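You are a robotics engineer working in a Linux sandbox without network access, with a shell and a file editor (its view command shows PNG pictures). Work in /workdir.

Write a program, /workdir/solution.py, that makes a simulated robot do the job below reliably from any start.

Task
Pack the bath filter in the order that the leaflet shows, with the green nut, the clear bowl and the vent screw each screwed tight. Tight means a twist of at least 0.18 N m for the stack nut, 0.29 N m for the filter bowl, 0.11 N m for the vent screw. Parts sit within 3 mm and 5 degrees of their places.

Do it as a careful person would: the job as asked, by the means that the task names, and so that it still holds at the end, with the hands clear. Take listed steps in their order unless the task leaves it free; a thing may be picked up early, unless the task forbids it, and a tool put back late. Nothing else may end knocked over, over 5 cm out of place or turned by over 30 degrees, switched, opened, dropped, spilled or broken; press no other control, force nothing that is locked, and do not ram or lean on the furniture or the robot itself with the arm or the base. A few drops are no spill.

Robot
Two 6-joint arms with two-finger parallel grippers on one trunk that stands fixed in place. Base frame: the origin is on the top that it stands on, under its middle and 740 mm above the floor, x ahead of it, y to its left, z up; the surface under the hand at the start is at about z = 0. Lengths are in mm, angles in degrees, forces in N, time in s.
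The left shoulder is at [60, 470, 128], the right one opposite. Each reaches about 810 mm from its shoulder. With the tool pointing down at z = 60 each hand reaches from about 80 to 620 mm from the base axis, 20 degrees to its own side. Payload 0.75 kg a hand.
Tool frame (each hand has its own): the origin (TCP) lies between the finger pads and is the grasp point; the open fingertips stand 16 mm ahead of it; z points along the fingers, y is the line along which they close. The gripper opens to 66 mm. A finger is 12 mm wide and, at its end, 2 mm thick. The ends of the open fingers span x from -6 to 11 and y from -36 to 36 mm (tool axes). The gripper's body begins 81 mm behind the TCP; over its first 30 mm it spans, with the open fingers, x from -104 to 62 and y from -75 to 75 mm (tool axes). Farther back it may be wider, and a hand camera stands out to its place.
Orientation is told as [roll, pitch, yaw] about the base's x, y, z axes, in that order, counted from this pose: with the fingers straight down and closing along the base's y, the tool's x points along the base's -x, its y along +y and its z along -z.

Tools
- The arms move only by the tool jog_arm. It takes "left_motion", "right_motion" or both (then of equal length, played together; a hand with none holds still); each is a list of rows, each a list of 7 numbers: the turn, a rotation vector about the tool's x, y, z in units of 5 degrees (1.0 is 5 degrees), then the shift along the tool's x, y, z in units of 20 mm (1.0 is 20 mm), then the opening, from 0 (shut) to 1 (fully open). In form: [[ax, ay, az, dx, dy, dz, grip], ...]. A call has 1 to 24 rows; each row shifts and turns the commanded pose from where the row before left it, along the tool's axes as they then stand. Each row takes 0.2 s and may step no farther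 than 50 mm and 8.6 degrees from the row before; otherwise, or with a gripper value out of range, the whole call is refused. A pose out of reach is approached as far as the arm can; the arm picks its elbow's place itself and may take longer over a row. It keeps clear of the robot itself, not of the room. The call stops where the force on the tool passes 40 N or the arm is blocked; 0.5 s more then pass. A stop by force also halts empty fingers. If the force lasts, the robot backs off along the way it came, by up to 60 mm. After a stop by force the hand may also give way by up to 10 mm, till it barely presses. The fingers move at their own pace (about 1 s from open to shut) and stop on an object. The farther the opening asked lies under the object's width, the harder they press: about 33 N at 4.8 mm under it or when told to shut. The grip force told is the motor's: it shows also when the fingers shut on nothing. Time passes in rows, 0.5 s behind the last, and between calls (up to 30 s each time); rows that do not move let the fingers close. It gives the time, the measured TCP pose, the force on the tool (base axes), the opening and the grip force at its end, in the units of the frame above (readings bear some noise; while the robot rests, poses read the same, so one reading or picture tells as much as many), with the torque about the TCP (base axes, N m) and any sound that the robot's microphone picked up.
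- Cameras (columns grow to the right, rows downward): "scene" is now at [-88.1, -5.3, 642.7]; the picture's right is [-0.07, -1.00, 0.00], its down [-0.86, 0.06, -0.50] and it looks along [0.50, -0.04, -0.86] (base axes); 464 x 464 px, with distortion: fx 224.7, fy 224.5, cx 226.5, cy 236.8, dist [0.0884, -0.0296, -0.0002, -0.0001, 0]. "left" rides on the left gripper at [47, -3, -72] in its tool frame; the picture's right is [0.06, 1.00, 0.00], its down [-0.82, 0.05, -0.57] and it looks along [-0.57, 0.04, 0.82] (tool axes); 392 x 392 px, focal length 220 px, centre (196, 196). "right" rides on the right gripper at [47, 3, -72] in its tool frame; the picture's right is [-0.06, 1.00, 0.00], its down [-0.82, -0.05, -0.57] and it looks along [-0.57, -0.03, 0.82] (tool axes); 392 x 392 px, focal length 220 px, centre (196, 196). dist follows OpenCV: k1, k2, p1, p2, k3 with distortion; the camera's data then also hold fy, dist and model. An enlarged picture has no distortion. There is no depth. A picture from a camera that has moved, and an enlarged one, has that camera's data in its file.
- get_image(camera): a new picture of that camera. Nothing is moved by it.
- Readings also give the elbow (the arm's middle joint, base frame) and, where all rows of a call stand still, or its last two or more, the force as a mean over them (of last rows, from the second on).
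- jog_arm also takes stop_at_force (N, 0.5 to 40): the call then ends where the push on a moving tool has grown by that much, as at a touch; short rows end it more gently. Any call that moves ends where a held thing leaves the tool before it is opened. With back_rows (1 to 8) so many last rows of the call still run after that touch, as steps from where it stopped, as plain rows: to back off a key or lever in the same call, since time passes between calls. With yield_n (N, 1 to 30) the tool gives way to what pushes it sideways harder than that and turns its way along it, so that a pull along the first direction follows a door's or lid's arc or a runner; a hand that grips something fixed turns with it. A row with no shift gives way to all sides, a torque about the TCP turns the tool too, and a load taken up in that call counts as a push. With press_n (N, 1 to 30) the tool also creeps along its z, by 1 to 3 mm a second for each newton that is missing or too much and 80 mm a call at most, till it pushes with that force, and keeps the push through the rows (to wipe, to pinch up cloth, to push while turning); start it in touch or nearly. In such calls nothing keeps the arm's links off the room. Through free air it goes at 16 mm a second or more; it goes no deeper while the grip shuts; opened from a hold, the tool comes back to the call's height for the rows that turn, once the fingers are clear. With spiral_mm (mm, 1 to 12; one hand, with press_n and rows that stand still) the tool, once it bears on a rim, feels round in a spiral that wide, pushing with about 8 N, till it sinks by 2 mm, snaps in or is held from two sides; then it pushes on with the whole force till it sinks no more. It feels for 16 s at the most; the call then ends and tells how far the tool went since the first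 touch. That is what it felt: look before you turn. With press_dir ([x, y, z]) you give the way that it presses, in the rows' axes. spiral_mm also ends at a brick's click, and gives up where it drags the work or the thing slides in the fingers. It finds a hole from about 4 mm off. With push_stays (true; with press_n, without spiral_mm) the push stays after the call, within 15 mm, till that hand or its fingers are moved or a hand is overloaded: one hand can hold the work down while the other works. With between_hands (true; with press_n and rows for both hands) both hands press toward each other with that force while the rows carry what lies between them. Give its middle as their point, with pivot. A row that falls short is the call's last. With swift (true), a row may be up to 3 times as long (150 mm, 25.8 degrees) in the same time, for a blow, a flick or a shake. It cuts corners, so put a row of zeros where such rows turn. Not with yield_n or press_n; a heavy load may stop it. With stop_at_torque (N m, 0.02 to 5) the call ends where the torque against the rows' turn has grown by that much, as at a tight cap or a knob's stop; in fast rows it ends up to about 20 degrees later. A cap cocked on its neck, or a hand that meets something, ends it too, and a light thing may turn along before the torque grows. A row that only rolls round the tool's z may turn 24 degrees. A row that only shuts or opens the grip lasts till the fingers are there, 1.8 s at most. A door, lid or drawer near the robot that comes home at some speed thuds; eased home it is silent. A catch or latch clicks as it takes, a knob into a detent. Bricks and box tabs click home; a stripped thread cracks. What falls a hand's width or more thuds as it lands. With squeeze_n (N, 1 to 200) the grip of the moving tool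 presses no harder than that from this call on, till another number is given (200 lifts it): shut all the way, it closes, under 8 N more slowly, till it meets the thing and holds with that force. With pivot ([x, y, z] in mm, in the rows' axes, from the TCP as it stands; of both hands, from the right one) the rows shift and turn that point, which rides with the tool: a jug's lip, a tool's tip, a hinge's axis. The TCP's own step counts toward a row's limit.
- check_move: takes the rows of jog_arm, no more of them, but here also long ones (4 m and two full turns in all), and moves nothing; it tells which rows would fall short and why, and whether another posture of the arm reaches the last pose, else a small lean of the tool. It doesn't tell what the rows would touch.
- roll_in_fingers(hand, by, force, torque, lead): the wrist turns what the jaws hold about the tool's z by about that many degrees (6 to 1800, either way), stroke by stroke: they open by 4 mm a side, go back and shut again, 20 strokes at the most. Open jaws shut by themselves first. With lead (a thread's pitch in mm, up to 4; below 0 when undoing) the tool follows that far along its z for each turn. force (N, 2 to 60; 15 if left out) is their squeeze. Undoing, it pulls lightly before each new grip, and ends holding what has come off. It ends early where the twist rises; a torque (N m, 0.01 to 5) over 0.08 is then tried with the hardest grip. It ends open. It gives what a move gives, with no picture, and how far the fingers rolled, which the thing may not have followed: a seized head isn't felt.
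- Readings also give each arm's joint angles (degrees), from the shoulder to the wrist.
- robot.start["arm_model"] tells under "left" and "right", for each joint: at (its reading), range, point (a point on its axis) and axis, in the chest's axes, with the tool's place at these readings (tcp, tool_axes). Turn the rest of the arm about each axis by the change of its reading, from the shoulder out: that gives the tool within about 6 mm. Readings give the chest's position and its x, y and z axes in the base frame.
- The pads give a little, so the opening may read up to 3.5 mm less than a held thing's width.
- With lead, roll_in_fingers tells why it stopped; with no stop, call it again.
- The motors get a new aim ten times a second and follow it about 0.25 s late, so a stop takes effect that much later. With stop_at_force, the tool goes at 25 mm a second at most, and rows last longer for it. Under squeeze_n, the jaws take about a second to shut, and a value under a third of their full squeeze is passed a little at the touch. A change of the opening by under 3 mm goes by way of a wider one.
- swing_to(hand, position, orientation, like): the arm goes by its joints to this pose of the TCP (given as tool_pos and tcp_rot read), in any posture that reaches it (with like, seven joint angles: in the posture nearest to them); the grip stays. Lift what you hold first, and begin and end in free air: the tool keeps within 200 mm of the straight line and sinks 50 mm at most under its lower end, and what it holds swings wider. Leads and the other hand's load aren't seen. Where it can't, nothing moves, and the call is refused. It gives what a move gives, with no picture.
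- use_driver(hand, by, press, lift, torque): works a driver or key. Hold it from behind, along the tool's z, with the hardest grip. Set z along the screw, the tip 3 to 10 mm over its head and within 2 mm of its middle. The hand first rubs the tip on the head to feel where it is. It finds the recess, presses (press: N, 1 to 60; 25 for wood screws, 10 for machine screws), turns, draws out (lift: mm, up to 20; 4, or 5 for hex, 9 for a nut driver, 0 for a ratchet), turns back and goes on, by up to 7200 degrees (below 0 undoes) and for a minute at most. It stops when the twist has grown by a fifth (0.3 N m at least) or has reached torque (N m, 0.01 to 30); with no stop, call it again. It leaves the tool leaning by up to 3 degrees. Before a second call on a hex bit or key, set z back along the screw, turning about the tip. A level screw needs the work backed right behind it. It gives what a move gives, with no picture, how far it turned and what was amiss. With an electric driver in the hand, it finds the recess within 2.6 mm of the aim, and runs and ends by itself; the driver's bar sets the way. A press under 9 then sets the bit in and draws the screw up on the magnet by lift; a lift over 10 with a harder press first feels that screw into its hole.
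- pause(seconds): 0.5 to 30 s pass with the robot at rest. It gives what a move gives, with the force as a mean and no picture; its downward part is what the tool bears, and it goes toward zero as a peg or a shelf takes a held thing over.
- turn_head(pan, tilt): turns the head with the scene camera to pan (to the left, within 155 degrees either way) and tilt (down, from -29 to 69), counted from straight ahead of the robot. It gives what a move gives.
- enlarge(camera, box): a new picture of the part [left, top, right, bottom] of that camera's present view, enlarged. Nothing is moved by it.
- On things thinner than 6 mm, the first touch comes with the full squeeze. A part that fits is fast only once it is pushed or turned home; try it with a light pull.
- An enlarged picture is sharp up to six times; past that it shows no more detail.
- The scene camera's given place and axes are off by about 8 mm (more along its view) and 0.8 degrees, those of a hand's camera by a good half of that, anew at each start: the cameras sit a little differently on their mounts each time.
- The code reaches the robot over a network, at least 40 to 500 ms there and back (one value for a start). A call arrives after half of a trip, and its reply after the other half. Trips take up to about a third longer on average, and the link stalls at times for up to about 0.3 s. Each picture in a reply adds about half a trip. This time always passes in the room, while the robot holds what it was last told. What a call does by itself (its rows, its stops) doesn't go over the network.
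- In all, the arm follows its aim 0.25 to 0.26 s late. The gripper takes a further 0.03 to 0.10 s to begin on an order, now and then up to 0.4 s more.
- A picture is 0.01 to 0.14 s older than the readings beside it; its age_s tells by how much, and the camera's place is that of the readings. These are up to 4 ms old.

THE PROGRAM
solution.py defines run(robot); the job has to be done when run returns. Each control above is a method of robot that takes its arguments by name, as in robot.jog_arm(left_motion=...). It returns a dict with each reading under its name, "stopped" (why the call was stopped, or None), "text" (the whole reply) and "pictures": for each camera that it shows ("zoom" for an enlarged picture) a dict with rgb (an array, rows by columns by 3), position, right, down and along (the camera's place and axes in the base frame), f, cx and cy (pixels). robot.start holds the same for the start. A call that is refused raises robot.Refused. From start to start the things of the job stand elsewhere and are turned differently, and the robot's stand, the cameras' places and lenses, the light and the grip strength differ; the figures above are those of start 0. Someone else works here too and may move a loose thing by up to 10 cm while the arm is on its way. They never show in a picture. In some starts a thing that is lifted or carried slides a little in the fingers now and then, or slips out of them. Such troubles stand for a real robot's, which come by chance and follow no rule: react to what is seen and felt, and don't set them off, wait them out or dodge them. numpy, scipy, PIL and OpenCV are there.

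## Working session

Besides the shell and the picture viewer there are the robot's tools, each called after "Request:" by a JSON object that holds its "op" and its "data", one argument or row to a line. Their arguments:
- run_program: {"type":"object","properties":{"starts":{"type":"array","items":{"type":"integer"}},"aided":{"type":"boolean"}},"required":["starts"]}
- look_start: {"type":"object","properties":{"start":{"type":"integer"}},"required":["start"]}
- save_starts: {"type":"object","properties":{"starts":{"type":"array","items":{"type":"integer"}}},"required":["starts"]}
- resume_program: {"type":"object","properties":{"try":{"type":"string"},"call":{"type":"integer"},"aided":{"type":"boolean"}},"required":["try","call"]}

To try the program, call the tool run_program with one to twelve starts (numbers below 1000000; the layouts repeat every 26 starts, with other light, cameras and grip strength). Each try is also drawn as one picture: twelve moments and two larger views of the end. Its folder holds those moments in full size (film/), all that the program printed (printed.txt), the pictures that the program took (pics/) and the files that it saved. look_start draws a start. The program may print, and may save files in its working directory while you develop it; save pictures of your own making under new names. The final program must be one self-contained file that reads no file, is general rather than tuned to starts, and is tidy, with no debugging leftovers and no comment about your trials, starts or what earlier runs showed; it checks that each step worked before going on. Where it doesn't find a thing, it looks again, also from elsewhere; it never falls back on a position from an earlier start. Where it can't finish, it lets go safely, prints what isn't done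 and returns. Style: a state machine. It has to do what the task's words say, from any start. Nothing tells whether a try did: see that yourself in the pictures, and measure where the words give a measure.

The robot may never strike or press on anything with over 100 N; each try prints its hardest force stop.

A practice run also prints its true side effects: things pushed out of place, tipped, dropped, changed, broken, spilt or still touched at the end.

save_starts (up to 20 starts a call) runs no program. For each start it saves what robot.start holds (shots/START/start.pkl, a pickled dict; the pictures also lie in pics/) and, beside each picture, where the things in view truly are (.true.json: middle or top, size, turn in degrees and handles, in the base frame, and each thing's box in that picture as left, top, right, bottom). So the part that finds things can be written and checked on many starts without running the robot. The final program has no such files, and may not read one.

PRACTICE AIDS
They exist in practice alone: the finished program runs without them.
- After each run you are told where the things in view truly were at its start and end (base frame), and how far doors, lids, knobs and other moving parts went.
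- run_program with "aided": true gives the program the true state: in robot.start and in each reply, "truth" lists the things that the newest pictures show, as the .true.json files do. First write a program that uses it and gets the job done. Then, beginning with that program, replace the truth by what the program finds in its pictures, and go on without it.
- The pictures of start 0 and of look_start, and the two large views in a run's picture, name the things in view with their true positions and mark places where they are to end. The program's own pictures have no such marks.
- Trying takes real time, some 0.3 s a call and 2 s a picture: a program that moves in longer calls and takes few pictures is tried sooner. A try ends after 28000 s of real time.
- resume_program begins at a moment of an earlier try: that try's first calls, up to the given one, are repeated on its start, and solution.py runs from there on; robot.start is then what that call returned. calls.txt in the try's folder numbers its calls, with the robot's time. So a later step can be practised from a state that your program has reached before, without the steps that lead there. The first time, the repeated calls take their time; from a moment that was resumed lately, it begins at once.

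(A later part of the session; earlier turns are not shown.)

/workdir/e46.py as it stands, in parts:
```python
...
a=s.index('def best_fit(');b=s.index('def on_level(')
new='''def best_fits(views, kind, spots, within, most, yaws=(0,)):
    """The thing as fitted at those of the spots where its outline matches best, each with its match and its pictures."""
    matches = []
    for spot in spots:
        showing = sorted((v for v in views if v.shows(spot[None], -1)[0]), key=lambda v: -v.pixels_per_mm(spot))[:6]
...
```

```bash
cd /workdir && cat build.sh chk.py; cat src/a_geometry.py src/c_calib.py
```

```text
#!/bin/sh
# usage: build.sh [extra files]  -> solution.py
cd /workdir; cat src/[a-z]_*.py "$@" > solution.py; python3 -m py_compile solution.py
import ast,builtins,sys,re
src=open(sys.argv[1] if len(sys.argv)>1 else 'solution.py').read(); t=ast.parse(src)
stores={n.id for n in ast.walk(t) if isinstance(n,ast.Name) and isinstance(n.ctx,ast.Store)}|{n.name for n in ast.walk(t) if isinstance(n,(ast.FunctionDef,ast.ClassDef))}|{n.arg for n in ast.walk(t) if isinstance(n,ast.arg)}|{(a.asname or a.name) for n in ast.walk(t) if isinstance(n,(ast.Import,ast.ImportFrom)) for a in n.names}|{n.name for n in ast.walk(t) if isinstance(n,ast.ExceptHandler)}
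loads={n.id for n in ast.walk(t) if isinstance(n,ast.Name) and isinstance(n.ctx,ast.Load)}
print('undefined',loads-stores-set(dir(builtins)))
attrs={n.attr for n in ast.walk(t) if isinstance(n,ast.Attribute) and isinstance(n.ctx,ast.Load)}
defs={n.name for n in ast.walk(t) if isinstance(n,(ast.FunctionDef,ast.ClassDef))}|{n.id for n in ast.walk(t) if isinstance(n,ast.Name) and isinstance(n.ctx,ast.Store)}
print('unused',sorted(d for d in defs if d not in loads and d not in attrs and not d.startswith('_')))
sattr={n.attr for n in ast.walk(t) if isinstance(n,ast.Attribute) and isinstance(n.ctx,ast.Store)}
own={n.attr for n in ast.walk(t) if isinstance(n,ast.Attribute) and isinstance(n.ctx,ast.Load) and isinstance(n.value,ast.Name) and n.value.id in('self','arm','hold','part','step','view')}
print('unknown attrs',own-sattr-defs)
print('unused attrs',sattr-attrs)
"""Packs the bath filter.

Lengths are in mm and angles in degrees. "True" poses lie in the frame of the bench, as the
cameras see it; "read" poses are what the motors report. A calibration made from the first
pictures turns the one into the other.
"""
from dataclasses import dataclass, field, replace
from itertools import islice

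import cv2
import numpy as np
from scipy import ndimage
from scipy.optimize import least_squares
from scipy.spatial.transform import Rotation

# ---------------------------------------------------------------------------- geometry

UP = np.array([0.0, 0.0, 1.0])
TOOL_DOWN = np.diag([-1.0, 1.0, -1.0])
HANDS = ("right", "left")
SHOULDER = {"left": np.array([60.0, 470.0, 128.0]), "right": np.array([60.0, -470.0, 128.0])}
UPPER_ARM = np.array([59.6, 0.0, 300.0])
FOREARM = 300.0
WRIST_TO_TCP = 200.0
FINGERTIP = 16.0
FULL_OPENING = 66.0
JOINT_RANGE = np.array([[-170, -95, 26, -165, 18, -165], [170, 66, 156, 165, 122, 165]], float)


def norm(v):
    return np.linalg.norm(v, axis=-1)


def unit(v):
    return v / norm(v)[..., None]


def turn(vector):
    """The rotation matrix of a rotation vector."""
    return cv2.Rodrigues(np.radians(np.asarray(vector, float)))[0]


def turn_vector(matrix):
    return np.degrees(Rotation.from_matrix(matrix).as_rotvec())


def about_y(angle):
    c, s = np.cos(np.radians(angle)), np.sin(np.radians(angle))
    return np.array([[c, 0, s], [0, 1, 0], [-s, 0, c]])


def about_z(angle):
    c, s = np.cos(np.radians(angle)), np.sin(np.radians(angle))
    return np.array([[c, -s, 0], [s, c, 0], [0, 0, 1]])


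def from_rpy(angles):
    return Rotation.from_euler("xyz", angles, degrees=True).as_matrix() @ TOOL_DOWN


def to_rpy(axes):
    return Rotation.from_matrix(axes @ TOOL_DOWN).as_euler("xyz", degrees=True)


def bearing(v):
    return np.degrees(np.arctan2(v[1], v[0]))


def angle_between(a, b):
    return np.degrees(np.arccos(np.clip(unit(a) @ unit(b), -1, 1)))


def at_height(points, z):
    return np.asarray(points) * [1, 1, 0] + z * UP


def leaning(heading, lean, spin=0.0):
    """Tool axes with the fingers pointing down and by `lean` toward `heading`.

    The camera trails on the low side, unless the tool is spun about its own axis.
    """
    return about_z(heading) @ about_y(-lean) @ TOOL_DOWN @ about_z(spin)


def outward(hand, point):
    """The heading in which this arm stretches to the point."""
    return bearing(point - SHOULDER[hand])


def chain(hand, q):
    """Elbow, wrist, TCP, tool axes and the three pitch axes at the six joint angles q."""
    upper = about_z(q[0]) @ about_y(q[1])
    fore = upper @ about_y(q[2])
    rolled = fore @ about_z(q[3])
    tool = rolled @ about_y(q[4]) @ about_z(q[5])
    elbow = SHOULDER[hand] + upper @ UPPER_ARM
    wrist = elbow + FOREARM * fore[:, 2]
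    return elbow, wrist, wrist + WRIST_TO_TCP * tool[:, 2], tool, (upper[:, 1], fore[:, 1], rolled[:, 1])


def forward(hand, q):
    return chain(hand, q)[2:4]


def inverse(hand, p, axes):
    """Joint angles for a pose, elbow up; a pose too far gives the stretched arm."""
    w = p - WRIST_TO_TCP * axes[:, 2] - SHOULDER[hand]
    upper = norm(UPPER_ARM)
    crank = np.degrees(np.arctan2(UPPER_ARM[0], UPPER_ARM[2]))
    bend = np.arccos(np.clip((w @ w - upper ** 2 - FOREARM ** 2) / (2 * upper * FOREARM), -1, 1))
    rise = np.arctan2(np.hypot(w[0], w[1]), w[2]) - np.arctan2(FOREARM * np.sin(bend), upper + FOREARM * np.cos(bend))
    q = [bearing(w), np.degrees(rise) - crank, np.degrees(bend) + crank]
    m = (about_z(q[0]) @ about_y(q[1] + q[2])).T @ axes
    wrist = np.arctan2(m[1, 2], m[0, 2]), np.arccos(np.clip(m[2, 2], -1, 1)), np.arctan2(m[2, 1], -m[2, 0])
    return np.r_[q, np.degrees(wrist)]


def in_range(q):
    return bool(np.all((q >= JOINT_RANGE[0]) & (q <= JOINT_RANGE[1])))


def gravity_load(hand, q):
    """Rough torques (N m) that the arm's own weight puts on its joints."""
    elbow, wrist, _, tool, pitch = chain(hand, q)
    shoulder = SHOULDER[hand]
    masses = np.array([0.8, 0.7, 0.9])
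    centres = np.array([(shoulder + elbow) / 2, (elbow + wrist) / 2, wrist + 80 * tool[:, 2]])
    load = np.zeros(6)
    for k, (joint, pivot) in enumerate(((1, shoulder), (2, elbow), (4, wrist))):
        arm = masses[k:] @ (centres[k:] - pivot)
        load[joint] = 0.00981 * (arm[0] * pitch[k][1] - arm[1] * pitch[k][0])
    return load


# ---------------------------------------------------------------------------- calibration


class ArmModel:
    """How an arm's true pose differs from the read one, and where its camera truly sits."""

    # Joint offsets, give of the three pitch joints per N m, shift and turn of the camera, shift of the foot.
    SPREAD = np.r_[0.8, 0.5, 0.6, 3.0, 3.0, 3.0, 0.04, 0.1, 0.25, 6.0, 6.0, 6.0, 0.3, 0.3, 0.3, 9.0, 2.5, 2.5]

    def __init__(self, hand):
        self.hand = hand
        side = 1 if hand == "right" else -1
        along, right = unit(np.array([-0.5741, -0.0343 * side, 0.8181])), np.array([-0.0597 * side, 0.9982, 0])
        down = unit(np.cross(along, right))
        self.mount = np.array([47.5, 2.87 * side, -71.5]), np.stack([np.cross(down, along), down, along], 1)
        self.values = np.zeros(len(self.SPREAD))

    def joint_error(self, q, values=None):
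        values = self.values if values is None else values
        error = values[:6].copy()
        error[[1, 2, 4]] += values[6:9] * gravity_load(self.hand, q)[[1, 2, 4]]
        return error

    def true_pose(self, q, values=None):
        values = self.values if values is None else values
        p, axes = forward(self.hand, q + self.joint_error(q, values))
        return p + values[15:], axes

    def joints_for(self, p, axes):
        """The read joint angles at which the tool truly has this pose."""
        q = inverse(self.hand, p - self.values[15:], axes)
        return q - self.joint_error(q - self.values[:6])

    def camera(self, p, axes, values=None):
        values = self.values if values is None else values
        return p + axes @ (self.mount[0] + values[9:12]), axes @ turn(values[12:15]) @ self.mount[1]

    def place(self, view, values=None):
        view.tool = self.true_pose(view.joints, values)
        view.eye, view.axes = self.camera(*view.tool, values)


class SceneModel:
    """How the scene camera's true place differs from the told one."""

    SPREAD = np.r_[8.0, 8.0, 10.0, 0.8, 0.8, 0.8]

    def __init__(self):
        self.values = np.zeros(6)

    def place(self, view, values=None):
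        values = self.values if values is None else values
        view.eye, view.axes = view.told[0] + view.told[1] @ values[:3], view.told[1] @ turn(values[3:])


@dataclass(eq=False)
class Sighting:
    """A part's middle in the frame of the camera that saw it."""
    view: View
    kind: str
    local: np.ndarray
    quality: float

    def spot(self):
        return on_level(self.view.eye, self.view.eye + self.view.axes @ self.local, SHAPES[self.kind].middle)


@dataclass(eq=False)
class Part:
    kind: str
    centre: np.ndarray
    sightings: list = field(default_factory=list)
    seen: int = 3
    failures: list = field(default_factory=list)
    tilt: int = 0
    toward: float = 0.0  # the heading in which its top is tilted

    @property
    def shape(self):
        return ALL_SHAPES[self.kind]

    @property
    def axes(self):
        return about_z(self.toward) @ about_y(self.tilt)

    def rest(self, tilt, toward):
        self.tilt, self.toward = tilt, toward
        self.centre = at_height(self.centre, resting_height(self.kind, tilt))

    def block(self):
        return Block(at_height(self.centre, 0), self.centre[2] + self.shape.half, self.shape.radius)


def sight(view, **where):
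    return [Sighting(view, fit.kind, view.local(fit.centre), fit.visible * fit.support)
            for fit in find_parts(view, **where)]


def middle_of_work(views):
    """Where the head stands or, while that is hidden, the middle of the loose parts; None if neither shows."""
    head = find_head(views)
    spots = [head.centre] if head else [sighting.spot() for view in views for sighting in sight(view)]
    return at_height(np.median(spots, axis=0), 0) if spots else None


def adjust(models, parts):
    """Fits the cameras' errors and the parts' places to all sightings together."""
    parts = [part for part in parts if len({s.view for s in part.sightings}) > 1]
    pairs = [(i, s) for i, part in enumerate(parts) for s in part.sightings]
    views = list({s.view: None for _, s in pairs})
    which_part = np.array([i for i, _ in pairs])
    which_view = np.array([views.index(s.view) for _, s in pairs])
    seen = np.array([s.local for _, s in pairs])
    ray = unit(seen)
    across = unit(np.cross(ray, [0, 1, 0]))
    sigma = np.array([(0.12 + 0.3 / s.view.focal[0] * s.local[2]) / s.quality ** 2
                      * (3 if s.kind == "seal ring" else 1) for _, s in pairs])
    whiten = np.stack([across, np.cross(ray, across), ray * (sigma / (0.08 * norm(seen)))[:, None]], 1)
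    whiten /= sigma[:, None, None]
    ends = np.cumsum([0] + [len(m.values) for m in models.values()])
    spans = {name: slice(a, b) for name, a, b in zip(models, ends, ends[1:])}
    spread = np.concatenate([m.SPREAD for m in models.values()])
    heights = np.array([[SHAPES[part.kind].middle] for part in parts])
    placed = {}

    def residual(x):
        for name, model in models.items():
            if not np.array_equal(placed.get(name), x[spans[name]]):
                placed[name] = x[spans[name]].copy()
                for view in views:
                    if view.camera == name:
                        model.place(view, placed[name])
        centres = np.hstack([x[ends[-1]:].reshape(-1, 2), heights])[which_part]
        eyes, axes = np.array([v.eye for v in views])[which_view], np.array([v.axes for v in views])[which_view]
        error = np.einsum("nij,nj->ni", whiten, np.einsum("ni,nij->nj", centres - eyes, axes) - seen)
        size = np.maximum(norm(error), 1e-6)
        tempered = error * (np.sqrt(4 * np.log1p(size ** 2 / 4)) / size)[:, None]
        return np.r_[tempered.ravel(), x[:ends[-1]] / spread]

    start = np.concatenate([m.values for m in models.values()] + [part.centre[:2] for part in parts])
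    result = least_squares(residual, start, method="trf", max_nfev=25, diff_step=None)
    for name, model in models.items():
        model.values = result.x[spans[name]]
    for part, xy, z in zip(parts, result.x[ends[-1]:].reshape(-1, 2), heights):
        part.centre = np.r_[xy, z]
    return norm(residual(result.x)[:3 * len(pairs)].reshape(-1, 3))


def common_shift(sightings, parts):
    """The shift that lays most of one picture's sightings on known parts."""
    gaps = np.array([(part.centre - s.spot())[:2] for s in sightings for part in parts if part.kind == s.kind]
                    or np.zeros((0, 2)))
    gaps = gaps[norm(gaps) < 70]
    if not len(gaps):
        return np.zeros(3)
    close = norm(gaps[:, None] - gaps[None]) < 14
    return np.r_[gaps[close[np.argmax(close.sum(1) - norm(gaps) / 100)]].mean(0), 0]


def gather(sightings, parts, gate, shift=0.0, add=True):
    """Adds each sighting to the nearest part of its kind, or makes a new part of it."""
    for s in sightings:
        spot = s.spot() + shift
        near = min((p for p in parts if p.kind == s.kind), key=lambda p: norm(p.centre - spot), default=None)
        if near and norm(near.centre - spot) < gate:
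            near.sightings.append(s)
        elif add:
            parts.append(Part(s.kind, spot, [s]))


def calibrate(models, views):
    """Calibrates all cameras from pictures of the loose parts; gives these and the typical misfit."""
    parts = []
    for view in views:
        models[view.camera].place(view)
        if view.camera == "scene":
            gather(sight(view), parts, 15)
    for view in views:
        if view.camera != "scene":
            sightings = sight(view)
            gather(sightings, parts, 22, common_shift(sightings, parts), add=False)
    adjust(models, parts)
    sightings = []
    for view in views:
        models[view.camera].place(view)
        sightings += sight(view)
    sightings.sort(key=lambda s: -s.quality)
    for gate in (15, 8):
        parts = []
        gather(sightings, parts, gate)
        misfit = adjust(models, parts)
        for view in views:
            models[view.camera].place(view)
    return best_parts(parts), np.median(misfit)


def best_parts(parts):
    """Of each kind, as many of the best seen as the job has."""
    ranked = sorted(parts, key=lambda part: -sum(s.quality ** 4 for s in part.sightings))
    return [part for kind, shape in SHAPES.items() for part in [p for p in ranked if p.kind == kind][:shape.count]]
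```

```bash
cd /workdir && ls; ls runs/053_start175/pics | head -12; ls v | head -80
```

```text
__pycache__
an1.py
an2.py
an3.py
an36.py
an36b.py
an36c.py
an4.py
an48.py
an5.py
an6.py
an7.py
build.sh
chk.py
dev.py
devrun.py
dig.py
e1.py
e2.py
e3.py
e40.py
e41.py
e42.py
e43.py
e44.py
e45.py
e46.py
e47.py
e48.py
ed.py
exp2.py
exp3.py
exp4.py
exp5.py
kin.py
lib.py
mont.py
montage.py
ov.py
pics
runs
shots
solution.py
src
src_v1
src_v2
src_v3
src_v4
src_v5
src_v6
src_v7
src_v8
start0
t1.py
t10.py
t11.py
t12.py
t13.py
t14.py
t15.py
t16.py
t17.py
t18.py
t19.py
t2.py
t20.py
t21.py
t22.py
t23.py
t24.py
t25.py
t26.py
t27.py
t28.py
t29.py
t3.py
t30.py
t31.py
t32.py
t33.py
t34.py
t35.py
t36.py
t37.py
t38.py
t39.py
t4.py
t40.py
t41.py
t42.py
t43.py
t5.py
t6.py
t60.py
t7.py
t8.py
t9.py
t_cal.py
t_fing.py
t_fing2.py
t_head.py
t_model.py
tm.py
v
vv.py
x1.py
x2.py
x3.py
xw.py
000_left.json
000_left.png
000_right.json
000_right.png
000_scene.json
000_scene.png
007_scene.json
007_scene.png
008_zoom.json
008_zoom.png
009_zoom.json
009_zoom.png
a.png
b.png
cal0.pkl
cal1.pkl
cal10.pkl
cal11.pkl
cal12.pkl
cal2.pkl
cal3.pkl
cal4.pkl
cal5.pkl
cal7.pkl
cal8.pkl
cal9.pkl
m0.png
m1.png
m2.png
neg.png
o1
o2
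o3
s0.png
s1.png
self.pkl
self2.pkl
```

```bash
cd /workdir && python3 - <<'E'
from PIL import Image
import numpy as np
ims=[np.array(Image.open(f'runs/053_start{s}/pics/007_scene.png').convert('RGB').resize((928,928),Image.LANCZOS))[:330,100:900] for s in (175,177,180,182,190,199)]
Image.fromarray(np.vstack([np.hstack(ims[i:i+2]) for i in (0,2,4)])).save('v/a.png')
E
```

```text
Traceback (most recent call last):
  File "<stdin>", line 3, in <module>
FileNotFoundError: [Errno 2] No such file or directory: 'runs/053_start182/pics/007_scene.png'
```

View /workdir/v/a.png

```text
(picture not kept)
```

```bash
cd /workdir && python3 - <<'E'
from PIL import Image
import numpy as np,glob
ims=[np.array(Image.open(sorted(glob.glob(f'runs/053_start{s}/pics/*_scene.png'))[1]).convert('RGB').resize((928,928),Image.LANCZOS))[:330,100:900] for s in (175,177,180,182,190,199)]
Image.fromarray(np.vstack([np.hstack(ims[i:i+2]) for i in (0,2,4)])).save('v/a.png')
E
```

```text
(no output)
```

View /workdir/v/a.png

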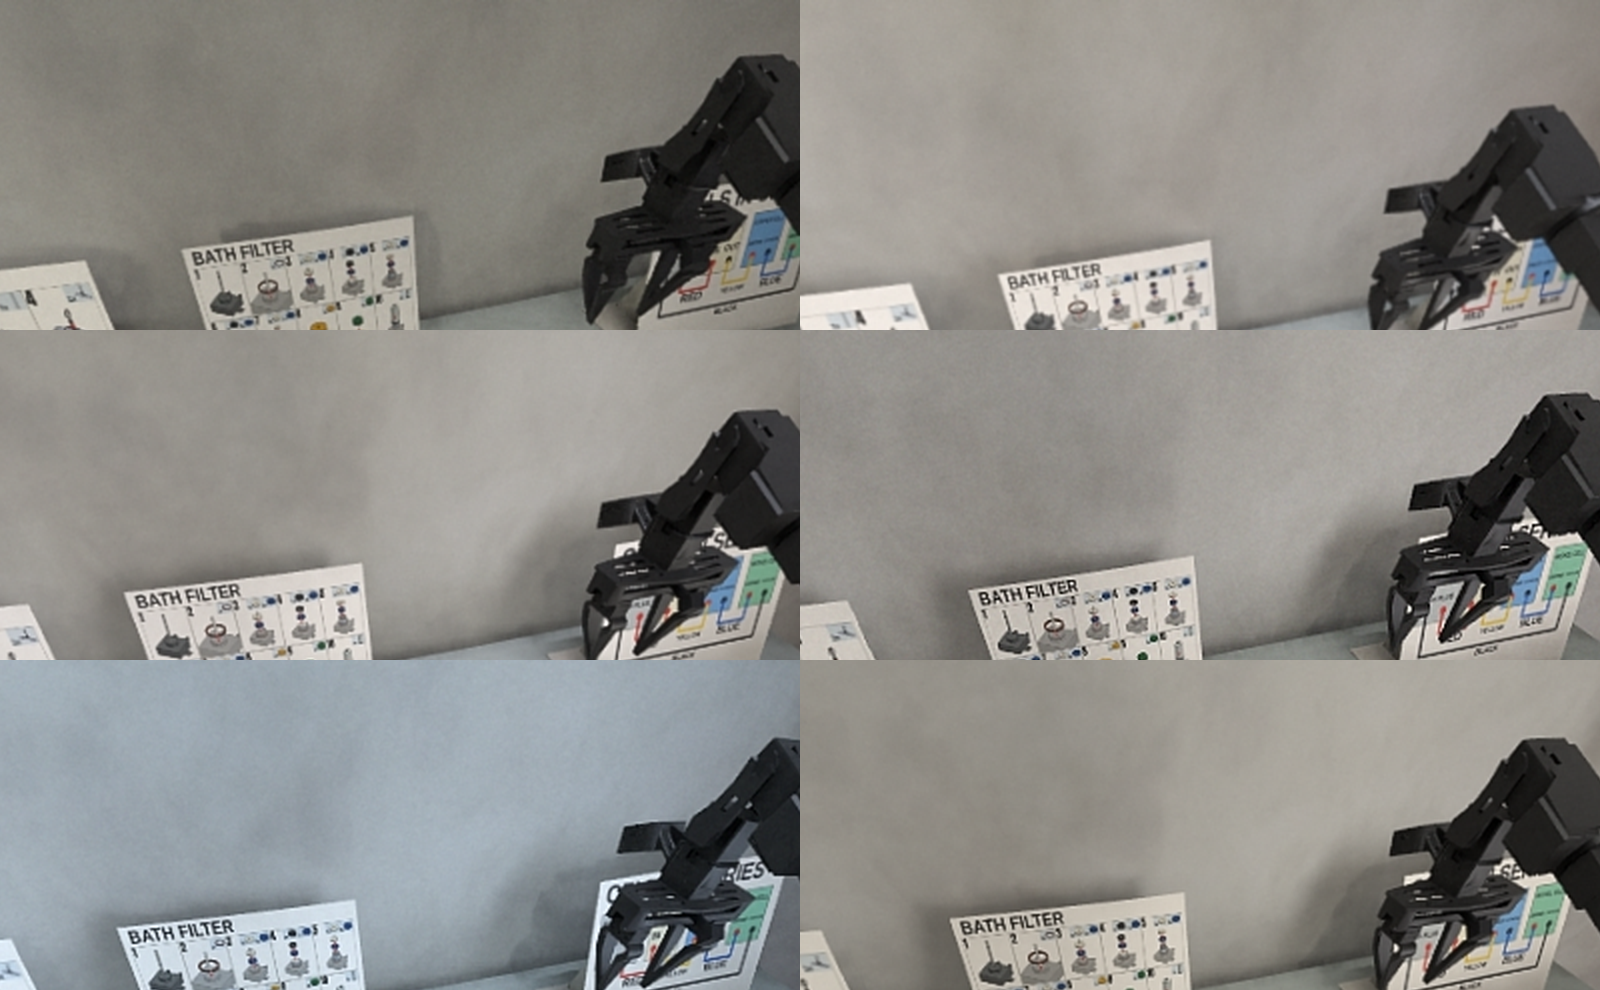

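```bash
cd /workdir && cp -r src src_v9 && cat > final.sh <<'E'
#!/bin/sh
cd /workdir; cat src/[a-z]_*.py | grep -v '^ *self\.log(' > ${1:-solution.py}; python3 -m py_compile ${1:-solution.py}; python3 chk.py ${1:-solution.py}
E
chmod +x final.sh; ./final.sh /tmp/final.py; grep -n "log" /tmp/final.py; wc /tmp/final.py; awk 'length>130' /tmp/final.py | wc -l; python3 -m pyflakes /tmp/final.py 2>&1 | head; ./build.sh devrun.py
```

```text
undefined set()
unused []
unknown attrs set()
unused attrs set()
335:                "dark": lambda: -2 * np.log(light + 0.05) - 0.8,
343:            r, g, b = np.moveaxis(np.log(self.colour + 0.2), 2, 0)
935:        tempered = error * (np.sqrt(4 * np.log1p(size ** 2 / 4)) / size)[:, None]
  2214  12778 103399 /tmp/final.py
2
python3.13: No module named pyflakes
```

Request:
{"op": "run_program", "data": {
  "starts": [184,185,186,187,188,189,191,192,193,194,195,196]
}}

```text
start 184: the program ran to its end; ended at 1607 s after 878 calls; force stops 0; side effects: none; picture: runs/055_start184/film.png
truly, at the start (base frame, mm): seal ring middle [475.0, 100.0, 14.0], turned -90.0 degrees; grid disc middle [104.0, -10.0, 4.0], turned -82.0 degrees; felt pad middle [364.0, -173.0, 4.0], turned -150.0 degrees; grid disc middle [179.0, 132.0, 4.0], turned 97.0 degrees; carbon pad middle [291.0, -222.0, 4.0], turned 111.0 degrees; grid disc middle [256.0, -14.0, 4.0], turned -32.0 degrees; felt pad middle [170.0, -123.0, 4.0], turned -105.0 degrees; grid disc middle [524.0, 198.0, 4.0], turned 54.0 degrees; carbon pad middle [66.0, -199.0, 4.0], turned -32.0 degrees; grid disc middle [419.0, 200.0, 4.0], turned 99.0 degrees; felt pad middle [445.0, -210.0, 4.0], turned 31.0 degrees; press disc middle [438.0, -298.0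, 4.0], turned -11.0 degrees; stack nut middle [339.0, 87.0, 7.0], turned -169.0 degrees; filter bowl middle [185.0, -241.0, 65.0], turned 58.0 degrees; vent screw middle [248.0, 117.0, 11.0], turned 55.0 degrees; trial strip middle [299.0, 292.0, 14.0], turned -93.0 degrees
truly, at the end (base frame, mm): seal ring middle [365.0, -49.0, 32.0], turned -77.0 degrees; grid disc middle [365.0, -50.0, 112.0], turned -123.0 degrees; felt pad middle [365.0, -50.0, 56.0], turned -146.0 degrees; grid disc middle [365.0, -51.0, 64.0], turned 74.0 degrees; carbon pad middle [365.0, -50.0, 104.0], turned 60.0 degrees; grid disc middle [365.0, -50.0, 48.0], turned -46.0 degrees; felt pad middle [365.0, -50.0, 88.0], turned -83.0 degrees; grid disc middle [365.0, -49.0, 96.0], turned 24.0 degrees; carbon pad middle [366.0, -50.0, 72.0], turned -1.0 degrees; grid disc middle [365.0, -50.0, 80.0], turned 76.0 degrees; felt pad middle [365.0, -49.0, 120.0], turned 50.0 degrees; press disc middle [365.0, -51.0, 128.0], turned 21.0 degrees; stack nut middle [365.0, -50.0, 138.0], turned 162.0 degrees; filter bowl middle [365.0, -50.0, 99.0], turned 44.0 degrees; vent screw middle [365.0, -50.0, 168.0], turned -54.0 degrees; trial rack middle [355.0, 530.0, 70.0], turned -90.0 degrees
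The filter is packed, and its nut, bowl and vent screw are tight.
ended at step 15 peak MB 253 cpu 46

start 185: the program ran to its end; ended at 1799 s after 765 calls; force stops 0; side effects: none; picture: runs/055_start185/film.png
truly, at the start (base frame, mm): seal ring middle [425.0, 150.0, 14.0], turned -90.0 degrees; grid disc middle [309.0, 132.0, 4.0], turned -33.0 degrees; felt pad middle [366.0, -343.0, 4.0], turned -133.0 degrees; grid disc middle [175.0, 55.0, 4.0], turned -161.0 degrees; carbon pad middle [350.0, -226.0, 4.0], turned 9.0 degrees; grid disc middle [273.0, 225.0, 4.0], turned -17.0 degrees; felt pad middle [231.0, -121.0, 4.0], turned -81.0 degrees; grid disc middle [352.0, -107.0, 4.0], turned 28.0 degrees; carbon pad middle [387.0, 48.0, 4.0], turned -54.0 degrees; grid disc middle [399.0, 255.0, 4.0], turned 171.0 degrees; felt pad middle [65.0, -207.0, 4.0], turned 105.0 degrees; press disc middle [155.0, -99.0, 4.0], turned 123.0 degrees; stack nut middle [424.0, -39.0, 7.0], turned -90.0 degrees; filter bowl middle [246.0, -200.0, 65.0], turned -96.0 degrees; vent screw middle [94.0, 94.0, 11.0], turned -25.0 degrees; trial strip middle [351.0, 347.0, 14.0], turned -95.0 degrees
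truly, at the end (base frame, mm): seal ring middle [315.0, 0.0, 32.0], turned -77.0 degrees; grid disc middle [316.0, 0.0, 64.0], turned -43.0 degrees; felt pad middle [315.0, 0.0, 120.0], turned -113.0 degrees; grid disc middle [316.0, 0.0, 48.0], turned 173.0 degrees; carbon pad middle [316.0, 0.0, 72.0], turned -8.0 degrees; grid disc middle [315.0, 0.0, 112.0], turned -47.0 degrees; felt pad middle [315.0, 0.0, 56.0], turned -69.0 degrees; grid disc middle [315.0, 0.0, 96.0], turned 30.0 degrees; carbon pad middle [315.0, -1.0, 104.0], turned 14.0 degrees; grid disc middle [315.0, 0.0, 80.0], turned 141.0 degrees; felt pad middle [315.0, 1.0, 88.0], turned 58.0 degrees; press disc middle [315.0, 0.0, 127.0], turned 109.0 degrees; stack nut middle [315.0, 0.0, 138.0], turned -22.0 degrees; filter bowl middle [315.0, 0.0, 99.0], turned -112.0 degrees; vent screw middle [315.0, 0.0, 168.0], turned -152.0 degrees; trial rack middle [305.0, 580.0, 70.0], turned -90.0 degrees
The filter is packed, and its nut, bowl and vent screw are tight.
ended at step 15 peak MB 261 cpu 41

start 186: the program ran to its end; ended at 1515 s after 789 calls; force stops 0; side effects: none; picture: runs/055_start186/film.png
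truly, at the start (base frame, mm): seal ring middle [425.0, 150.0, 14.0], turned -90.0 degrees; grid disc middle [191.0, 218.0, 4.0], turned 0.0 degrees; felt pad middle [444.0, -256.0, 4.0], turned 136.0 degrees; grid disc middle [260.0, 88.0, 4.0], turned -2.0 degrees; carbon pad middle [383.0, -176.0, 4.0], turned 106.0 degrees; grid disc middle [436.0, 4.0, 4.0], turned -77.0 degrees; felt pad middle [327.0, -346.0, 4.0], turned -2.0 degrees; grid disc middle [176.0, 143.0, 4.0], turned -16.0 degrees; carbon pad middle [73.0, -197.0, 4.0], turned 95.0 degrees; grid disc middle [380.0, 226.0, 4.0], turned -137.0 degrees; felt pad middle [171.0, -154.0, 4.0], turned -130.0 degrees; press disc middle [427.0, -72.0, 4.0], turned 93.0 degrees; stack nut middle [237.0, -126.0, 7.0], turned 103.0 degrees; filter bowl middle [279.0, -199.0, 65.0], turned 90.0 degrees; vent screw middle [332.0, 150.0, 11.0], turned 14.0 degrees; trial strip middle [317.0, 347.0, 14.0], turned -95.0 degrees
truly, at the end (base frame, mm): seal ring middle [316.0, 0.0, 32.0], turned -73.0 degrees; grid disc middle [315.0, 0.0, 112.0], turned -9.0 degrees; carbon pad middle [315.0, 0.0, 104.0], turned 55.0 degrees; felt pad middle [316.0, 0.0, 88.0], turned 24.0 degrees; felt pad middle [315.0, 0.0, 120.0], turned -141.0 degrees; press disc middle [315.0, 0.0, 128.0], turned 107.0 degrees; stack nut middle [315.0, 0.0, 138.0], turned -108.0 degrees; filter bowl middle [315.0, 0.0, 99.0], turned 102.0 degrees; vent screw middle [315.0, 0.0, 168.0], turned -158.0 degrees; rectifier middle [235.0, -635.0, 59.0], turned -90.0 degrees; trial rack middle [305.0, 580.0, 70.0], turned -90.0 degrees; thumb nut middle [185.0, 430.0, 7.0], turned -90.0 degrees; trial strip middle [283.0, 345.0, 14.0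], turned -89.0 degrees; trial strip middle [317.0, 347.0, 14.0], turned -95.0 degrees; rack hanger middle [185.0, 580.0, 66.0], turned -88.0 degrees; trial strip middle [249.0, 342.0, 14.0], turned -93.0 degrees
The filter is packed, and its nut, bowl and vent screw are tight.
ended at step 15 peak MB 257 cpu 43

start 187: the program ran to its end; ended at 1376 s after 785 calls; force stops 0; side effects: none; picture: runs/055_start187/film.png
truly, at the start (base frame, mm): seal ring middle [475.0, 100.0, 14.0], turned -90.0 degrees; grid disc middle [435.0, 205.0, 4.0], turned 85.0 degrees; felt pad middle [490.0, -81.0, 4.0], turned -17.0 degrees; grid disc middle [278.0, 120.0, 4.0], turned -161.0 degrees; carbon pad middle [103.0, -144.0, 4.0], turned 110.0 degrees; grid disc middle [140.0, 179.0, 4.0], turned -75.0 degrees; felt pad middle [332.0, -257.0, 4.0], turned -113.0 degrees; grid disc middle [267.0, 28.0, 4.0], turned -24.0 degrees; carbon pad middle [399.0, -138.0, 4.0], turned 28.0 degrees; grid disc middle [488.0, 15.0, 4.0], turned 159.0 degrees; felt pad middle [176.0, -25.0, 4.0], turned -167.0 degrees; press disc middle [251.0, -214.0, 4.0], turned 81.0 degrees; stack nut middle [178.0, -130.0, 7.0], turned -68.0 degrees; filter bowl middle [474.0, -224.0, 65.0], turned -76.0 degrees; vent screw middle [319.0, -179.0, 11.0], turned 59.0 degrees; trial strip middle [265.0, 292.0, 14.0], turned -93.0 degrees
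truly, at the end (base frame, mm): seal ring middle [365.0, -49.0, 32.0], turned -69.0 degrees; grid disc middle [365.0, -50.0, 112.0], turned 55.0 degrees; felt pad middle [365.0, -50.0, 88.0], turned -8.0 degrees; grid disc middle [365.0, -50.0, 80.0], turned -178.0 degrees; carbon pad middle [366.0, -50.0, 72.0], turned 76.0 degrees; grid disc middle [365.0, -50.0, 96.0], turned -104.0 degrees; felt pad middle [365.0, -50.0, 120.0], turned -102.0 degrees; grid disc middle [365.0, -50.0, 48.0], turned -38.0 degrees; carbon pad middle [365.0, -50.0, 104.0], turned -6.0 degrees; grid disc middle [365.0, -50.0, 64.0], turned 165.0 degrees; felt pad middle [365.0, -50.0, 56.0], turned 165.0 degrees; press disc middle [365.0, -50.0, 127.0], turned 81.0 degrees; stack nut middle [365.0, -50.0, 138.0], turned 111.0 degrees; filter bowl middle [365.0, -50.0, 99.0], turned -118.0 degrees; vent screw middle [365.0, -50.0, 168.0], turned -25.0 degrees; trial rack middle [355.0, 530.0, 70.0], turned -90.0 degrees
The filter is packed, and its nut, bowl and vent screw are tight.
ended at step 15 peak MB 261 cpu 40

start 188: the program ran to its end; ended at 1439 s after 802 calls; force stops 0; side effects: none; picture: runs/055_start188/film.png
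truly, at the start (base frame, mm): seal ring middle [475.0, 150.0, 14.0], turned -90.0 degrees; grid disc middle [382.0, 175.0, 4.0], turned -40.0 degrees; felt pad middle [256.0, -268.0, 4.0], turned 136.0 degrees; grid disc middle [160.0, 221.0, 4.0], turned 114.0 degrees; carbon pad middle [71.0, -84.0, 4.0], turned -42.0 degrees; grid disc middle [129.0, 102.0, 4.0], turned 122.0 degrees; felt pad middle [232.0, -140.0, 4.0], turned -121.0 degrees; grid disc middle [151.0, -71.0, 4.0], turned -59.0 degrees; carbon pad middle [442.0, -98.0, 4.0], turned -22.0 degrees; grid disc middle [239.0, 184.0, 4.0], turned -74.0 degrees; felt pad middle [222.0, 22.0, 4.0], turned -3.0 degrees; press disc middle [454.0, -207.0, 4.0], turned 39.0 degrees; stack nut middle [484.0, 253.0, 7.0], turned 111.0 degrees; filter bowl middle [349.0, -249.0, 65.0], turned 112.0 degrees; vent screw middle [277.0, 87.0, 11.0], turned -51.0 degrees; trial strip middle [333.0, 345.0, 14.0], turned -89.0 degrees
truly, at the end (base frame, mm): seal ring middle [364.0, 1.0, 32.0], turned -71.0 degrees; grid disc middle [365.0, 0.0, 64.0], turned -57.0 degrees; felt pad middle [365.0, 0.0, 120.0], turned 126.0 degrees; grid disc middle [365.0, 0.0, 112.0], turned 115.0 degrees; carbon pad middle [365.0, 0.0, 104.0], turned -58.0 degrees; grid disc middle [366.0, 0.0, 96.0], turned 78.0 degrees; felt pad middle [365.0, 0.0, 88.0], turned -104.0 degrees; grid disc middle [365.0, 0.0, 48.0], turned -80.0 degrees; carbon pad middle [365.0, 0.0, 72.0], turned -10.0 degrees; grid disc middle [365.0, 1.0, 80.0], turned -82.0 degrees; felt pad middle [365.0, 0.0, 56.0], turned -17.0 degrees; press disc middle [365.0, -1.0, 127.0], turned -9.0 degrees; stack nut middle [365.0, 0.0, 138.0], turned -115.0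 degrees; filter bowl middle [365.0, 0.0, 99.0], turned 106.0 degrees; vent screw middle [365.0, 0.0, 168.0], turned -163.0 degrees; rectifier middle [285.0, -635.0, 59.0], turned -90.0 degrees
The filter is packed, and its nut, bowl and vent screw are tight.
ended at step 15 peak MB 258 cpu 39

start 189: the program ran to its end; ended at 1645 s after 858 calls; force stops 0; side effects: none; picture: runs/055_start189/film.png
truly, at the start (base frame, mm): seal ring middle [475.0, 100.0, 14.0], turned -90.0 degrees; grid disc middle [147.0, -84.0, 4.0], turned 179.0 degrees; felt pad middle [183.0, -165.0, 4.0], turned -138.0 degrees; grid disc middle [405.0, 181.0, 4.0], turned 77.0 degrees; carbon pad middle [320.0, -238.0, 4.0], turned -72.0 degrees; grid disc middle [464.0, -129.0, 4.0], turned -163.0 degrees; felt pad middle [187.0, 22.0, 4.0], turned -179.0 degrees; grid disc middle [396.0, -168.0, 4.0], turned -81.0 degrees; carbon pad middle [248.0, -241.0, 4.0], turned 116.0 degrees; grid disc middle [367.0, 77.0, 4.0], turned 174.0 degrees; felt pad middle [290.0, -320.0, 4.0], turned 79.0 degrees; stack nut middle [201.0, 180.0, 7.0], turned -11.0 degrees; filter bowl middle [460.0, -259.0, 65.0], turned 13.0 degrees; vent screw middle [283.0, -117.0, 11.0], turned -10.0 degrees; trial strip middle [265.0, 292.0, 14.0], turned -93.0 degrees; trial strip middle [299.0, 292.0, 14.0], turned -93.0 degrees
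truly, at the end (base frame, mm): seal ring middle [365.0, -50.0, 32.0], turned -73.0 degrees; grid disc middle [366.0, -50.0, 112.0], turned 150.0 degrees; felt pad middle [365.0, -50.0, 88.0], turned -121.0 degrees; grid disc middle [365.0, -50.0, 64.0], turned 55.0 degrees; carbon pad middle [365.0, -50.0, 72.0], turned -79.0 degrees; grid disc middle [365.0, -50.0, 96.0], turned -130.0 degrees; felt pad middle [365.0, -50.0, 56.0], turned 161.0 degrees; grid disc middle [365.0, -50.0, 80.0], turned -59.0 degrees; carbon pad middle [365.0, -50.0, 104.0], turned 99.0 degrees; grid disc middle [365.0, -50.0, 48.0], turned 168.0 degrees; felt pad middle [365.0, -50.0, 120.0], turned 78.0 degrees; press disc middle [364.0, -50.0, 128.0], turned 120.0 degrees; stack nut middle [365.0, -50.0, 138.0], turned 135.0 degrees; filter bowl middle [365.0, -50.0, 99.0], turned 32.0 degrees; vent screw middle [365.0, -50.0, 168.0], turned -45.0 degrees; trial rack middle [355.0, 530.0, 70.0], turned -90.0 degrees
The filter is packed, and its nut, bowl and vent screw are tight.
ended at step 15 peak MB 255 cpu 43

start 191: the program ran to its end; ended at 1679 s after 766 calls; force stops 0; side effects: none; picture: runs/055_start191/film.png
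truly, at the start (base frame, mm): seal ring middle [475.0, 100.0, 14.0], turned -90.0 degrees; grid disc middle [231.0, 147.0, 4.0], turned 56.0 degrees; felt pad middle [238.0, -236.0, 4.0], turned 90.0 degrees; grid disc middle [248.0, -12.0, 4.0], turned 163.0 degrees; carbon pad middle [305.0, -227.0, 4.0], turned -17.0 degrees; grid disc middle [319.0, -134.0, 4.0], turned -2.0 degrees; felt pad middle [413.0, -174.0, 4.0], turned -170.0 degrees; grid disc middle [131.0, 102.0, 4.0], turned -117.0 degrees; carbon pad middle [420.0, -276.0, 4.0], turned 90.0 degrees; grid disc middle [432.0, 228.0, 4.0], turned 126.0 degrees; felt pad middle [137.0, -159.0, 4.0], turned 98.0 degrees; press disc middle [459.0, -94.0, 4.0], turned -27.0 degrees; stack nut middle [374.0, 93.0, 7.0], turned 158.0 degrees; filter bowl middle [435.0, -366.0, 65.0], turned -24.0 degrees; vent screw middle [282.0, 69.0, 11.0], turned 0.0 degrees; trial strip middle [299.0, 292.0, 14.0], turned -93.0 degrees
truly, at the end (base frame, mm): seal ring middle [365.0, -50.0, 32.0], turned -70.0 degrees; grid disc middle [366.0, -50.0, 64.0], turned 35.0 degrees; felt pad middle [365.0, -50.0, 88.0], turned 73.0 degrees; grid disc middle [365.0, -50.0, 48.0], turned 149.0 degrees; carbon pad middle [365.0, -49.0, 72.0], turned -15.0 degrees; grid disc middle [365.0, -50.0, 80.0], turned -1.0 degrees; felt pad middle [365.0, -50.0, 56.0], turned -156.0 degrees; grid disc middle [365.0, -50.0, 96.0], turned -146.0 degrees; carbon pad middle [365.0, -50.0, 104.0], turned 158.0 degrees; grid disc middle [364.0, -50.0, 112.0], turned 158.0 degrees; felt pad middle [364.0, -50.0, 120.0], turned 56.0 degrees; press disc middle [365.0, -50.0, 128.0], turned -77.0 degrees; stack nut middle [365.0,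 -50.0, 139.0], turned -39.0 degrees; filter bowl middle [365.0, -50.0, 99.0], turned -11.0 degrees; vent screw middle [365.0, -50.0, 168.0], turned -114.0 degrees; trial rack middle [355.0, 530.0, 70.0], turned -90.0 degrees
The filter is packed, and its nut, bowl and vent screw are tight.
ended at step 15 peak MB 262 cpu 41

start 192: the program ran to its end; ended at 1438 s after 780 calls; force stops 0; side effects: none; picture: runs/055_start192/film.png
truly, at the start (base frame, mm): seal ring middle [475.0, 100.0, 14.0], turned -90.0 degrees; grid disc middle [383.0, 91.0, 4.0], turned 140.0 degrees; felt pad middle [279.0, -149.0, 4.0], turned 10.0 degrees; grid disc middle [381.0, 171.0, 4.0], turned 61.0 degrees; carbon pad middle [398.0, -340.0, 4.0], turned -97.0 degrees; grid disc middle [287.0, 156.0, 4.0], turned 68.0 degrees; felt pad middle [161.0, -218.0, 4.0], turned 129.0 degrees; grid disc middle [287.0, 22.0, 4.0], turned 69.0 degrees; carbon pad middle [386.0, -207.0, 4.0], turned -58.0 degrees; grid disc middle [162.0, 131.0, 4.0], turned 167.0 degrees; felt pad middle [176.0, -100.0, 4.0], turned -63.0 degrees; press disc middle [239.0, -217.0, 4.0], turned -80.0 degrees; stack nut middle [467.0, -3.0, 7.0], turned 153.0 degrees; filter bowl middle [474.0, -203.0, 65.0], turned -84.0 degrees; vent screw middle [310.0, 88.0, 11.0], turned -148.0 degrees; trial strip middle [299.0, 292.0, 14.0], turned -93.0 degrees
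truly, at the end (base frame, mm): seal ring middle [366.0, -51.0, 32.0], turned -70.0 degrees; grid disc middle [365.0, -50.0, 64.0], turned 133.0 degrees; felt pad middle [365.0, -50.0, 88.0], turned 9.0 degrees; grid disc middle [365.0, -50.0, 112.0], turned 46.0 degrees; carbon pad middle [366.0, -50.0, 104.0], turned -55.0 degrees; grid disc middle [366.0, -50.0, 80.0], turned 52.0 degrees; felt pad middle [365.0, -49.0, 120.0], turned 105.0 degrees; grid disc middle [366.0, -50.0, 48.0], turned 73.0 degrees; carbon pad middle [366.0, -50.0, 72.0], turned -43.0 degrees; grid disc middle [365.0, -50.0, 96.0], turned 139.0 degrees; felt pad middle [365.0, -50.0, 56.0], turned -81.0 degrees; press disc middle [365.0, -50.0, 128.0], turned -91.0 degrees; stack nut middle [365.0, -50.0, 139.0], turned -41.0 degrees; filter bowl middle [365.0, -50.0, 99.0], turned -84.0 degrees; vent screw middle [365.0, -50.0, 168.0], turned 99.0 degrees; trial rack middle [355.0, 530.0, 70.0], turned -90.0 degrees
The filter is packed, and its nut, bowl and vent screw are tight.
ended at step 15 peak MB 259 cpu 41

start 193: the program ran to its end; ended at 1314 s after 730 calls; force stops 0; side effects: none; picture: runs/055_start193/film.png
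truly, at the start (base frame, mm): seal ring middle [475.0, 100.0, 14.0], turned -90.0 degrees; grid disc middle [466.0, -83.0, 4.0], turned 109.0 degrees; felt pad middle [260.0, -32.0, 4.0], turned 89.0 degrees; grid disc middle [363.0, 126.0, 4.0], turned -68.0 degrees; carbon pad middle [305.0, -279.0, 4.0], turned -153.0 degrees; grid disc middle [501.0, 210.0, 4.0], turned -46.0 degrees; felt pad middle [171.0, 7.0, 4.0], turned 144.0 degrees; grid disc middle [229.0, 94.0, 4.0], turned 94.0 degrees; carbon pad middle [166.0, -186.0, 4.0], turned 50.0 degrees; grid disc middle [384.0, 43.0, 4.0], turned -1.0 degrees; felt pad middle [357.0, -179.0, 4.0], turned 46.0 degrees; press disc middle [91.0, -220.0, 4.0], turned 21.0 degrees; stack nut middle [467.0, -184.0, 7.0], turned -158.0 degrees; filter bowl middle [429.0, -312.0, 65.0], turned 100.0 degrees; vent screw middle [258.0, -362.0, 11.0], turned -106.0 degrees; trial strip middle [299.0, 292.0, 14.0], turned -93.0 degrees
truly, at the end (base frame, mm): seal ring middle [365.0, -50.0, 32.0], turned -71.0 degrees; grid disc middle [365.0, -50.0, 112.0], turned 50.0 degrees; felt pad middle [365.0, -49.0, 56.0], turned 76.0 degrees; grid disc middle [365.0, -50.0, 64.0], turned -76.0 degrees; carbon pad middle [365.0, -49.0, 104.0], turned -138.0 degrees; grid disc middle [365.0, -51.0, 80.0], turned -77.0 degrees; felt pad middle [365.0, -50.0, 88.0], turned 122.0 degrees; grid disc middle [366.0, -50.0, 48.0], turned 75.0 degrees; carbon pad middle [365.0, -50.0, 72.0], turned 71.0 degrees; grid disc middle [365.0, -50.0, 96.0], turned 21.0 degrees; felt pad middle [365.0, -50.0, 120.0], turned 56.0 degrees; press disc middle [365.0, -50.0, 128.0], turned -15.0 degrees; stack nut middle [365.0, -50.0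, 138.0], turned 31.0 degrees; filter bowl middle [365.0, -50.0, 99.0], turned 108.0 degrees; vent screw middle [365.0, -50.0, 168.0], turned -112.0 degrees; trial rack middle [355.0, 530.0, 70.0], turned -90.0 degrees
The filter is packed, and its nut, bowl and vent screw are tight.
ended at step 15 peak MB 258 cpu 38

start 194: the program ran to its end; ended at 1525 s after 738 calls; force stops 0; side effects: none; picture: runs/055_start194/film.png
truly, at the start (base frame, mm): seal ring middle [425.0, 150.0, 14.0], turned -90.0 degrees; grid disc middle [124.0, 134.0, 4.0], turned 100.0 degrees; felt pad middle [119.0, -73.0, 4.0], turned -147.0 degrees; grid disc middle [325.0, 182.0, 4.0], turned 78.0 degrees; carbon pad middle [283.0, -327.0, 4.0], turned 139.0 degrees; grid disc middle [223.0, 211.0, 4.0], turned 141.0 degrees; felt pad middle [157.0, -241.0, 4.0], turned -164.0 degrees; grid disc middle [231.0, 142.0, 4.0], turned -94.0 degrees; carbon pad middle [202.0, 59.0, 4.0], turned 49.0 degrees; grid disc middle [423.0, 21.0, 4.0], turned 140.0 degrees; felt pad middle [303.0, -120.0, 4.0], turned -48.0 degrees; press disc middle [376.0, -89.0, 4.0], turned -83.0 degrees; stack nut middle [336.0, 118.0, 7.0], turned -60.0 degrees; filter bowl middle [396.0, -177.0, 65.0], turned 103.0 degrees; vent screw middle [113.0, -136.0, 11.0], turned 140.0 degrees; trial strip middle [283.0, 345.0, 14.0], turned -89.0 degrees
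truly, at the end (base frame, mm): seal ring middle [314.0, 0.0, 32.0], turned -78.0 degrees; grid disc middle [315.0, 0.0, 48.0], turned 85.0 degrees; felt pad middle [315.0, 0.0, 88.0], turned -167.0 degrees; grid disc middle [315.0, 0.0, 64.0], turned 63.0 degrees; carbon pad middle [315.0, 0.0, 104.0], turned 148.0 degrees; grid disc middle [315.0, 0.0, 96.0], turned 119.0 degrees; felt pad middle [315.0, -1.0, 120.0], turned 170.0 degrees; grid disc middle [315.0, 1.0, 80.0], turned -93.0 degrees; carbon pad middle [315.0, 0.0, 72.0], turned 37.0 degrees; grid disc middle [315.0, 0.0, 112.0], turned -176.0 degrees; felt pad middle [315.0, 1.0, 56.0], turned -43.0 degrees; press disc middle [315.0, 0.0, 128.0], turned -62.0 degrees; stack nut middle [315.0, 0.0, 139.0], turned 121.0 degrees; filter bowl middle [315.0, 0.0, 99.0], turned 68.0 degrees; vent screw middle [315.0, 0.0, 168.0], turned 21.0 degrees; rectifier middle [235.0, -635.0, 59.0], turned -90.0 degrees
The filter is packed, and its nut, bowl and vent screw are tight.
ended at step 15 peak MB 260 cpu 40

start 195: the program ran to its end; ended at 1429 s after 802 calls; force stops 0; side effects: none; picture: runs/055_start195/film.png
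truly, at the start (base frame, mm): seal ring middle [475.0, 100.0, 14.0], turned -90.0 degrees; grid disc middle [395.0, 151.0, 4.0], turned 44.0 degrees; felt pad middle [245.0, -24.0, 4.0], turned 45.0 degrees; grid disc middle [314.0, 194.0, 4.0], turned 12.0 degrees; carbon pad middle [240.0, -157.0, 4.0], turned -167.0 degrees; grid disc middle [208.0, 142.0, 4.0], turned -82.0 degrees; felt pad middle [158.0, -108.0, 4.0], turned 138.0 degrees; grid disc middle [348.0, -190.0, 4.0], turned 20.0 degrees; carbon pad middle [290.0, -342.0, 4.0], turned -68.0 degrees; grid disc middle [136.0, 159.0, 4.0], turned -82.0 degrees; felt pad middle [92.0, -198.0, 4.0], turned -60.0 degrees; press disc middle [488.0, 15.0, 4.0], turned 93.0 degrees; stack nut middle [471.0, -131.0, 7.0], turned 14.0 degrees; filter bowl middle [437.0, -314.0, 65.0], turned -121.0 degrees; vent screw middle [285.0, 86.0, 11.0], turned 9.0 degrees; trial strip middle [299.0, 292.0, 14.0], turned -93.0 degrees
truly, at the end (base frame, mm): seal ring middle [365.0, -50.0, 32.0], turned -69.0 degrees; grid disc middle [366.0, -50.0, 96.0], turned 28.0 degrees; felt pad middle [365.0, -50.0, 56.0], turned 31.0 degrees; grid disc middle [365.0, -50.0, 80.0], turned 5.0 degrees; carbon pad middle [365.0, -50.0, 72.0], turned -172.0 degrees; grid disc middle [365.0, -50.0, 64.0], turned -104.0 degrees; felt pad middle [365.0, -50.0, 88.0], turned 137.0 degrees; grid disc middle [365.0, -50.0, 48.0], turned 31.0 degrees; carbon pad middle [365.0, -50.0, 104.0], turned -59.0 degrees; grid disc middle [365.0, -50.0, 112.0], turned -110.0 degrees; felt pad middle [366.0, -50.0, 120.0], turned -36.0 degrees; press disc middle [365.0, -50.0, 128.0], turned 99.0 degrees; stack nut middle [365.0, -50.0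, 139.0], turned 176.0 degrees; filter bowl middle [365.0, -50.0, 99.0], turned -97.0 degrees; vent screw middle [365.0, -50.0, 168.0], turned -95.0 degrees; trial rack middle [355.0, 530.0, 70.0], turned -90.0 degrees
The filter is packed, and its nut, bowl and vent screw are tight.
ended at step 15 peak MB 259 cpu 40

start 196: the program ran to its end; ended at 1305 s after 753 calls; force stops 0; side effects: none; picture: runs/055_start196/film.png
truly, at the start (base frame, mm): seal ring middle [425.0, 150.0, 14.0], turned -90.0 degrees; grid disc middle [161.0, 57.0, 4.0], turned 17.0 degrees; felt pad middle [241.0, -209.0, 4.0], turned -87.0 degrees; grid disc middle [205.0, 217.0, 4.0], turned -70.0 degrees; carbon pad middle [377.0, -175.0, 4.0], turned -67.0 degrees; grid disc middle [199.0, -129.0, 4.0], turned 22.0 degrees; felt pad middle [345.0, 112.0, 4.0], turned 167.0 degrees; grid disc middle [283.0, -130.0, 4.0], turned 80.0 degrees; carbon pad middle [426.0, 58.0, 4.0], turned 12.0 degrees; grid disc middle [254.0, 125.0, 4.0], turned -174.0 degrees; felt pad middle [388.0, -78.0, 4.0], turned 104.0 degrees; press disc middle [404.0, -273.0, 4.0], turned 74.0 degrees; stack nut middle [148.0, -211.0, 7.0], turned -11.0 degrees; filter bowl middle [70.0, -262.0, 65.0], turned -176.0 degrees; vent screw middle [117.0, -27.0, 11.0], turned -89.0 degrees; rectifier middle [235.0, -635.0, 59.0], turned -90.0 degrees
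truly, at the end (base frame, mm): seal ring middle [314.0, 0.0, 32.0], turned -72.0 degrees; grid disc middle [315.0, 0.0, 48.0], turned -3.0 degrees; felt pad middle [315.0, 0.0, 88.0], turned -81.0 degrees; grid disc middle [315.0, 0.0, 112.0], turned -85.0 degrees; carbon pad middle [315.0, 0.0, 104.0], turned -52.0 degrees; grid disc middle [315.0, 0.0, 96.0], turned 15.0 degrees; felt pad middle [315.0, 1.0, 56.0], turned 156.0 degrees; grid disc middle [315.0, 0.0, 80.0], turned 83.0 degrees; carbon pad middle [315.0, 0.0, 72.0], turned 37.0 degrees; grid disc middle [316.0, 0.0, 64.0], turned 175.0 degrees; felt pad middle [315.0, 1.0, 120.0], turned 106.0 degrees; press disc middle [315.0, 0.0, 128.0], turned 94.0 degrees; stack nut middle [315.0, 0.0, 138.0], turned 177.0 degrees; filter bowl middle [315.0, 0.0, 99.0], turned 138.0 degrees; vent screw middle [315.0, 0.0, 168.0], turned 149.0 degrees; trial rack middle [305.0, 580.0, 70.0], turned -90.0 degrees
The filter is packed, and its nut, bowl and vent screw are tight.
ended at step 15 peak MB 256 cpu 38
```

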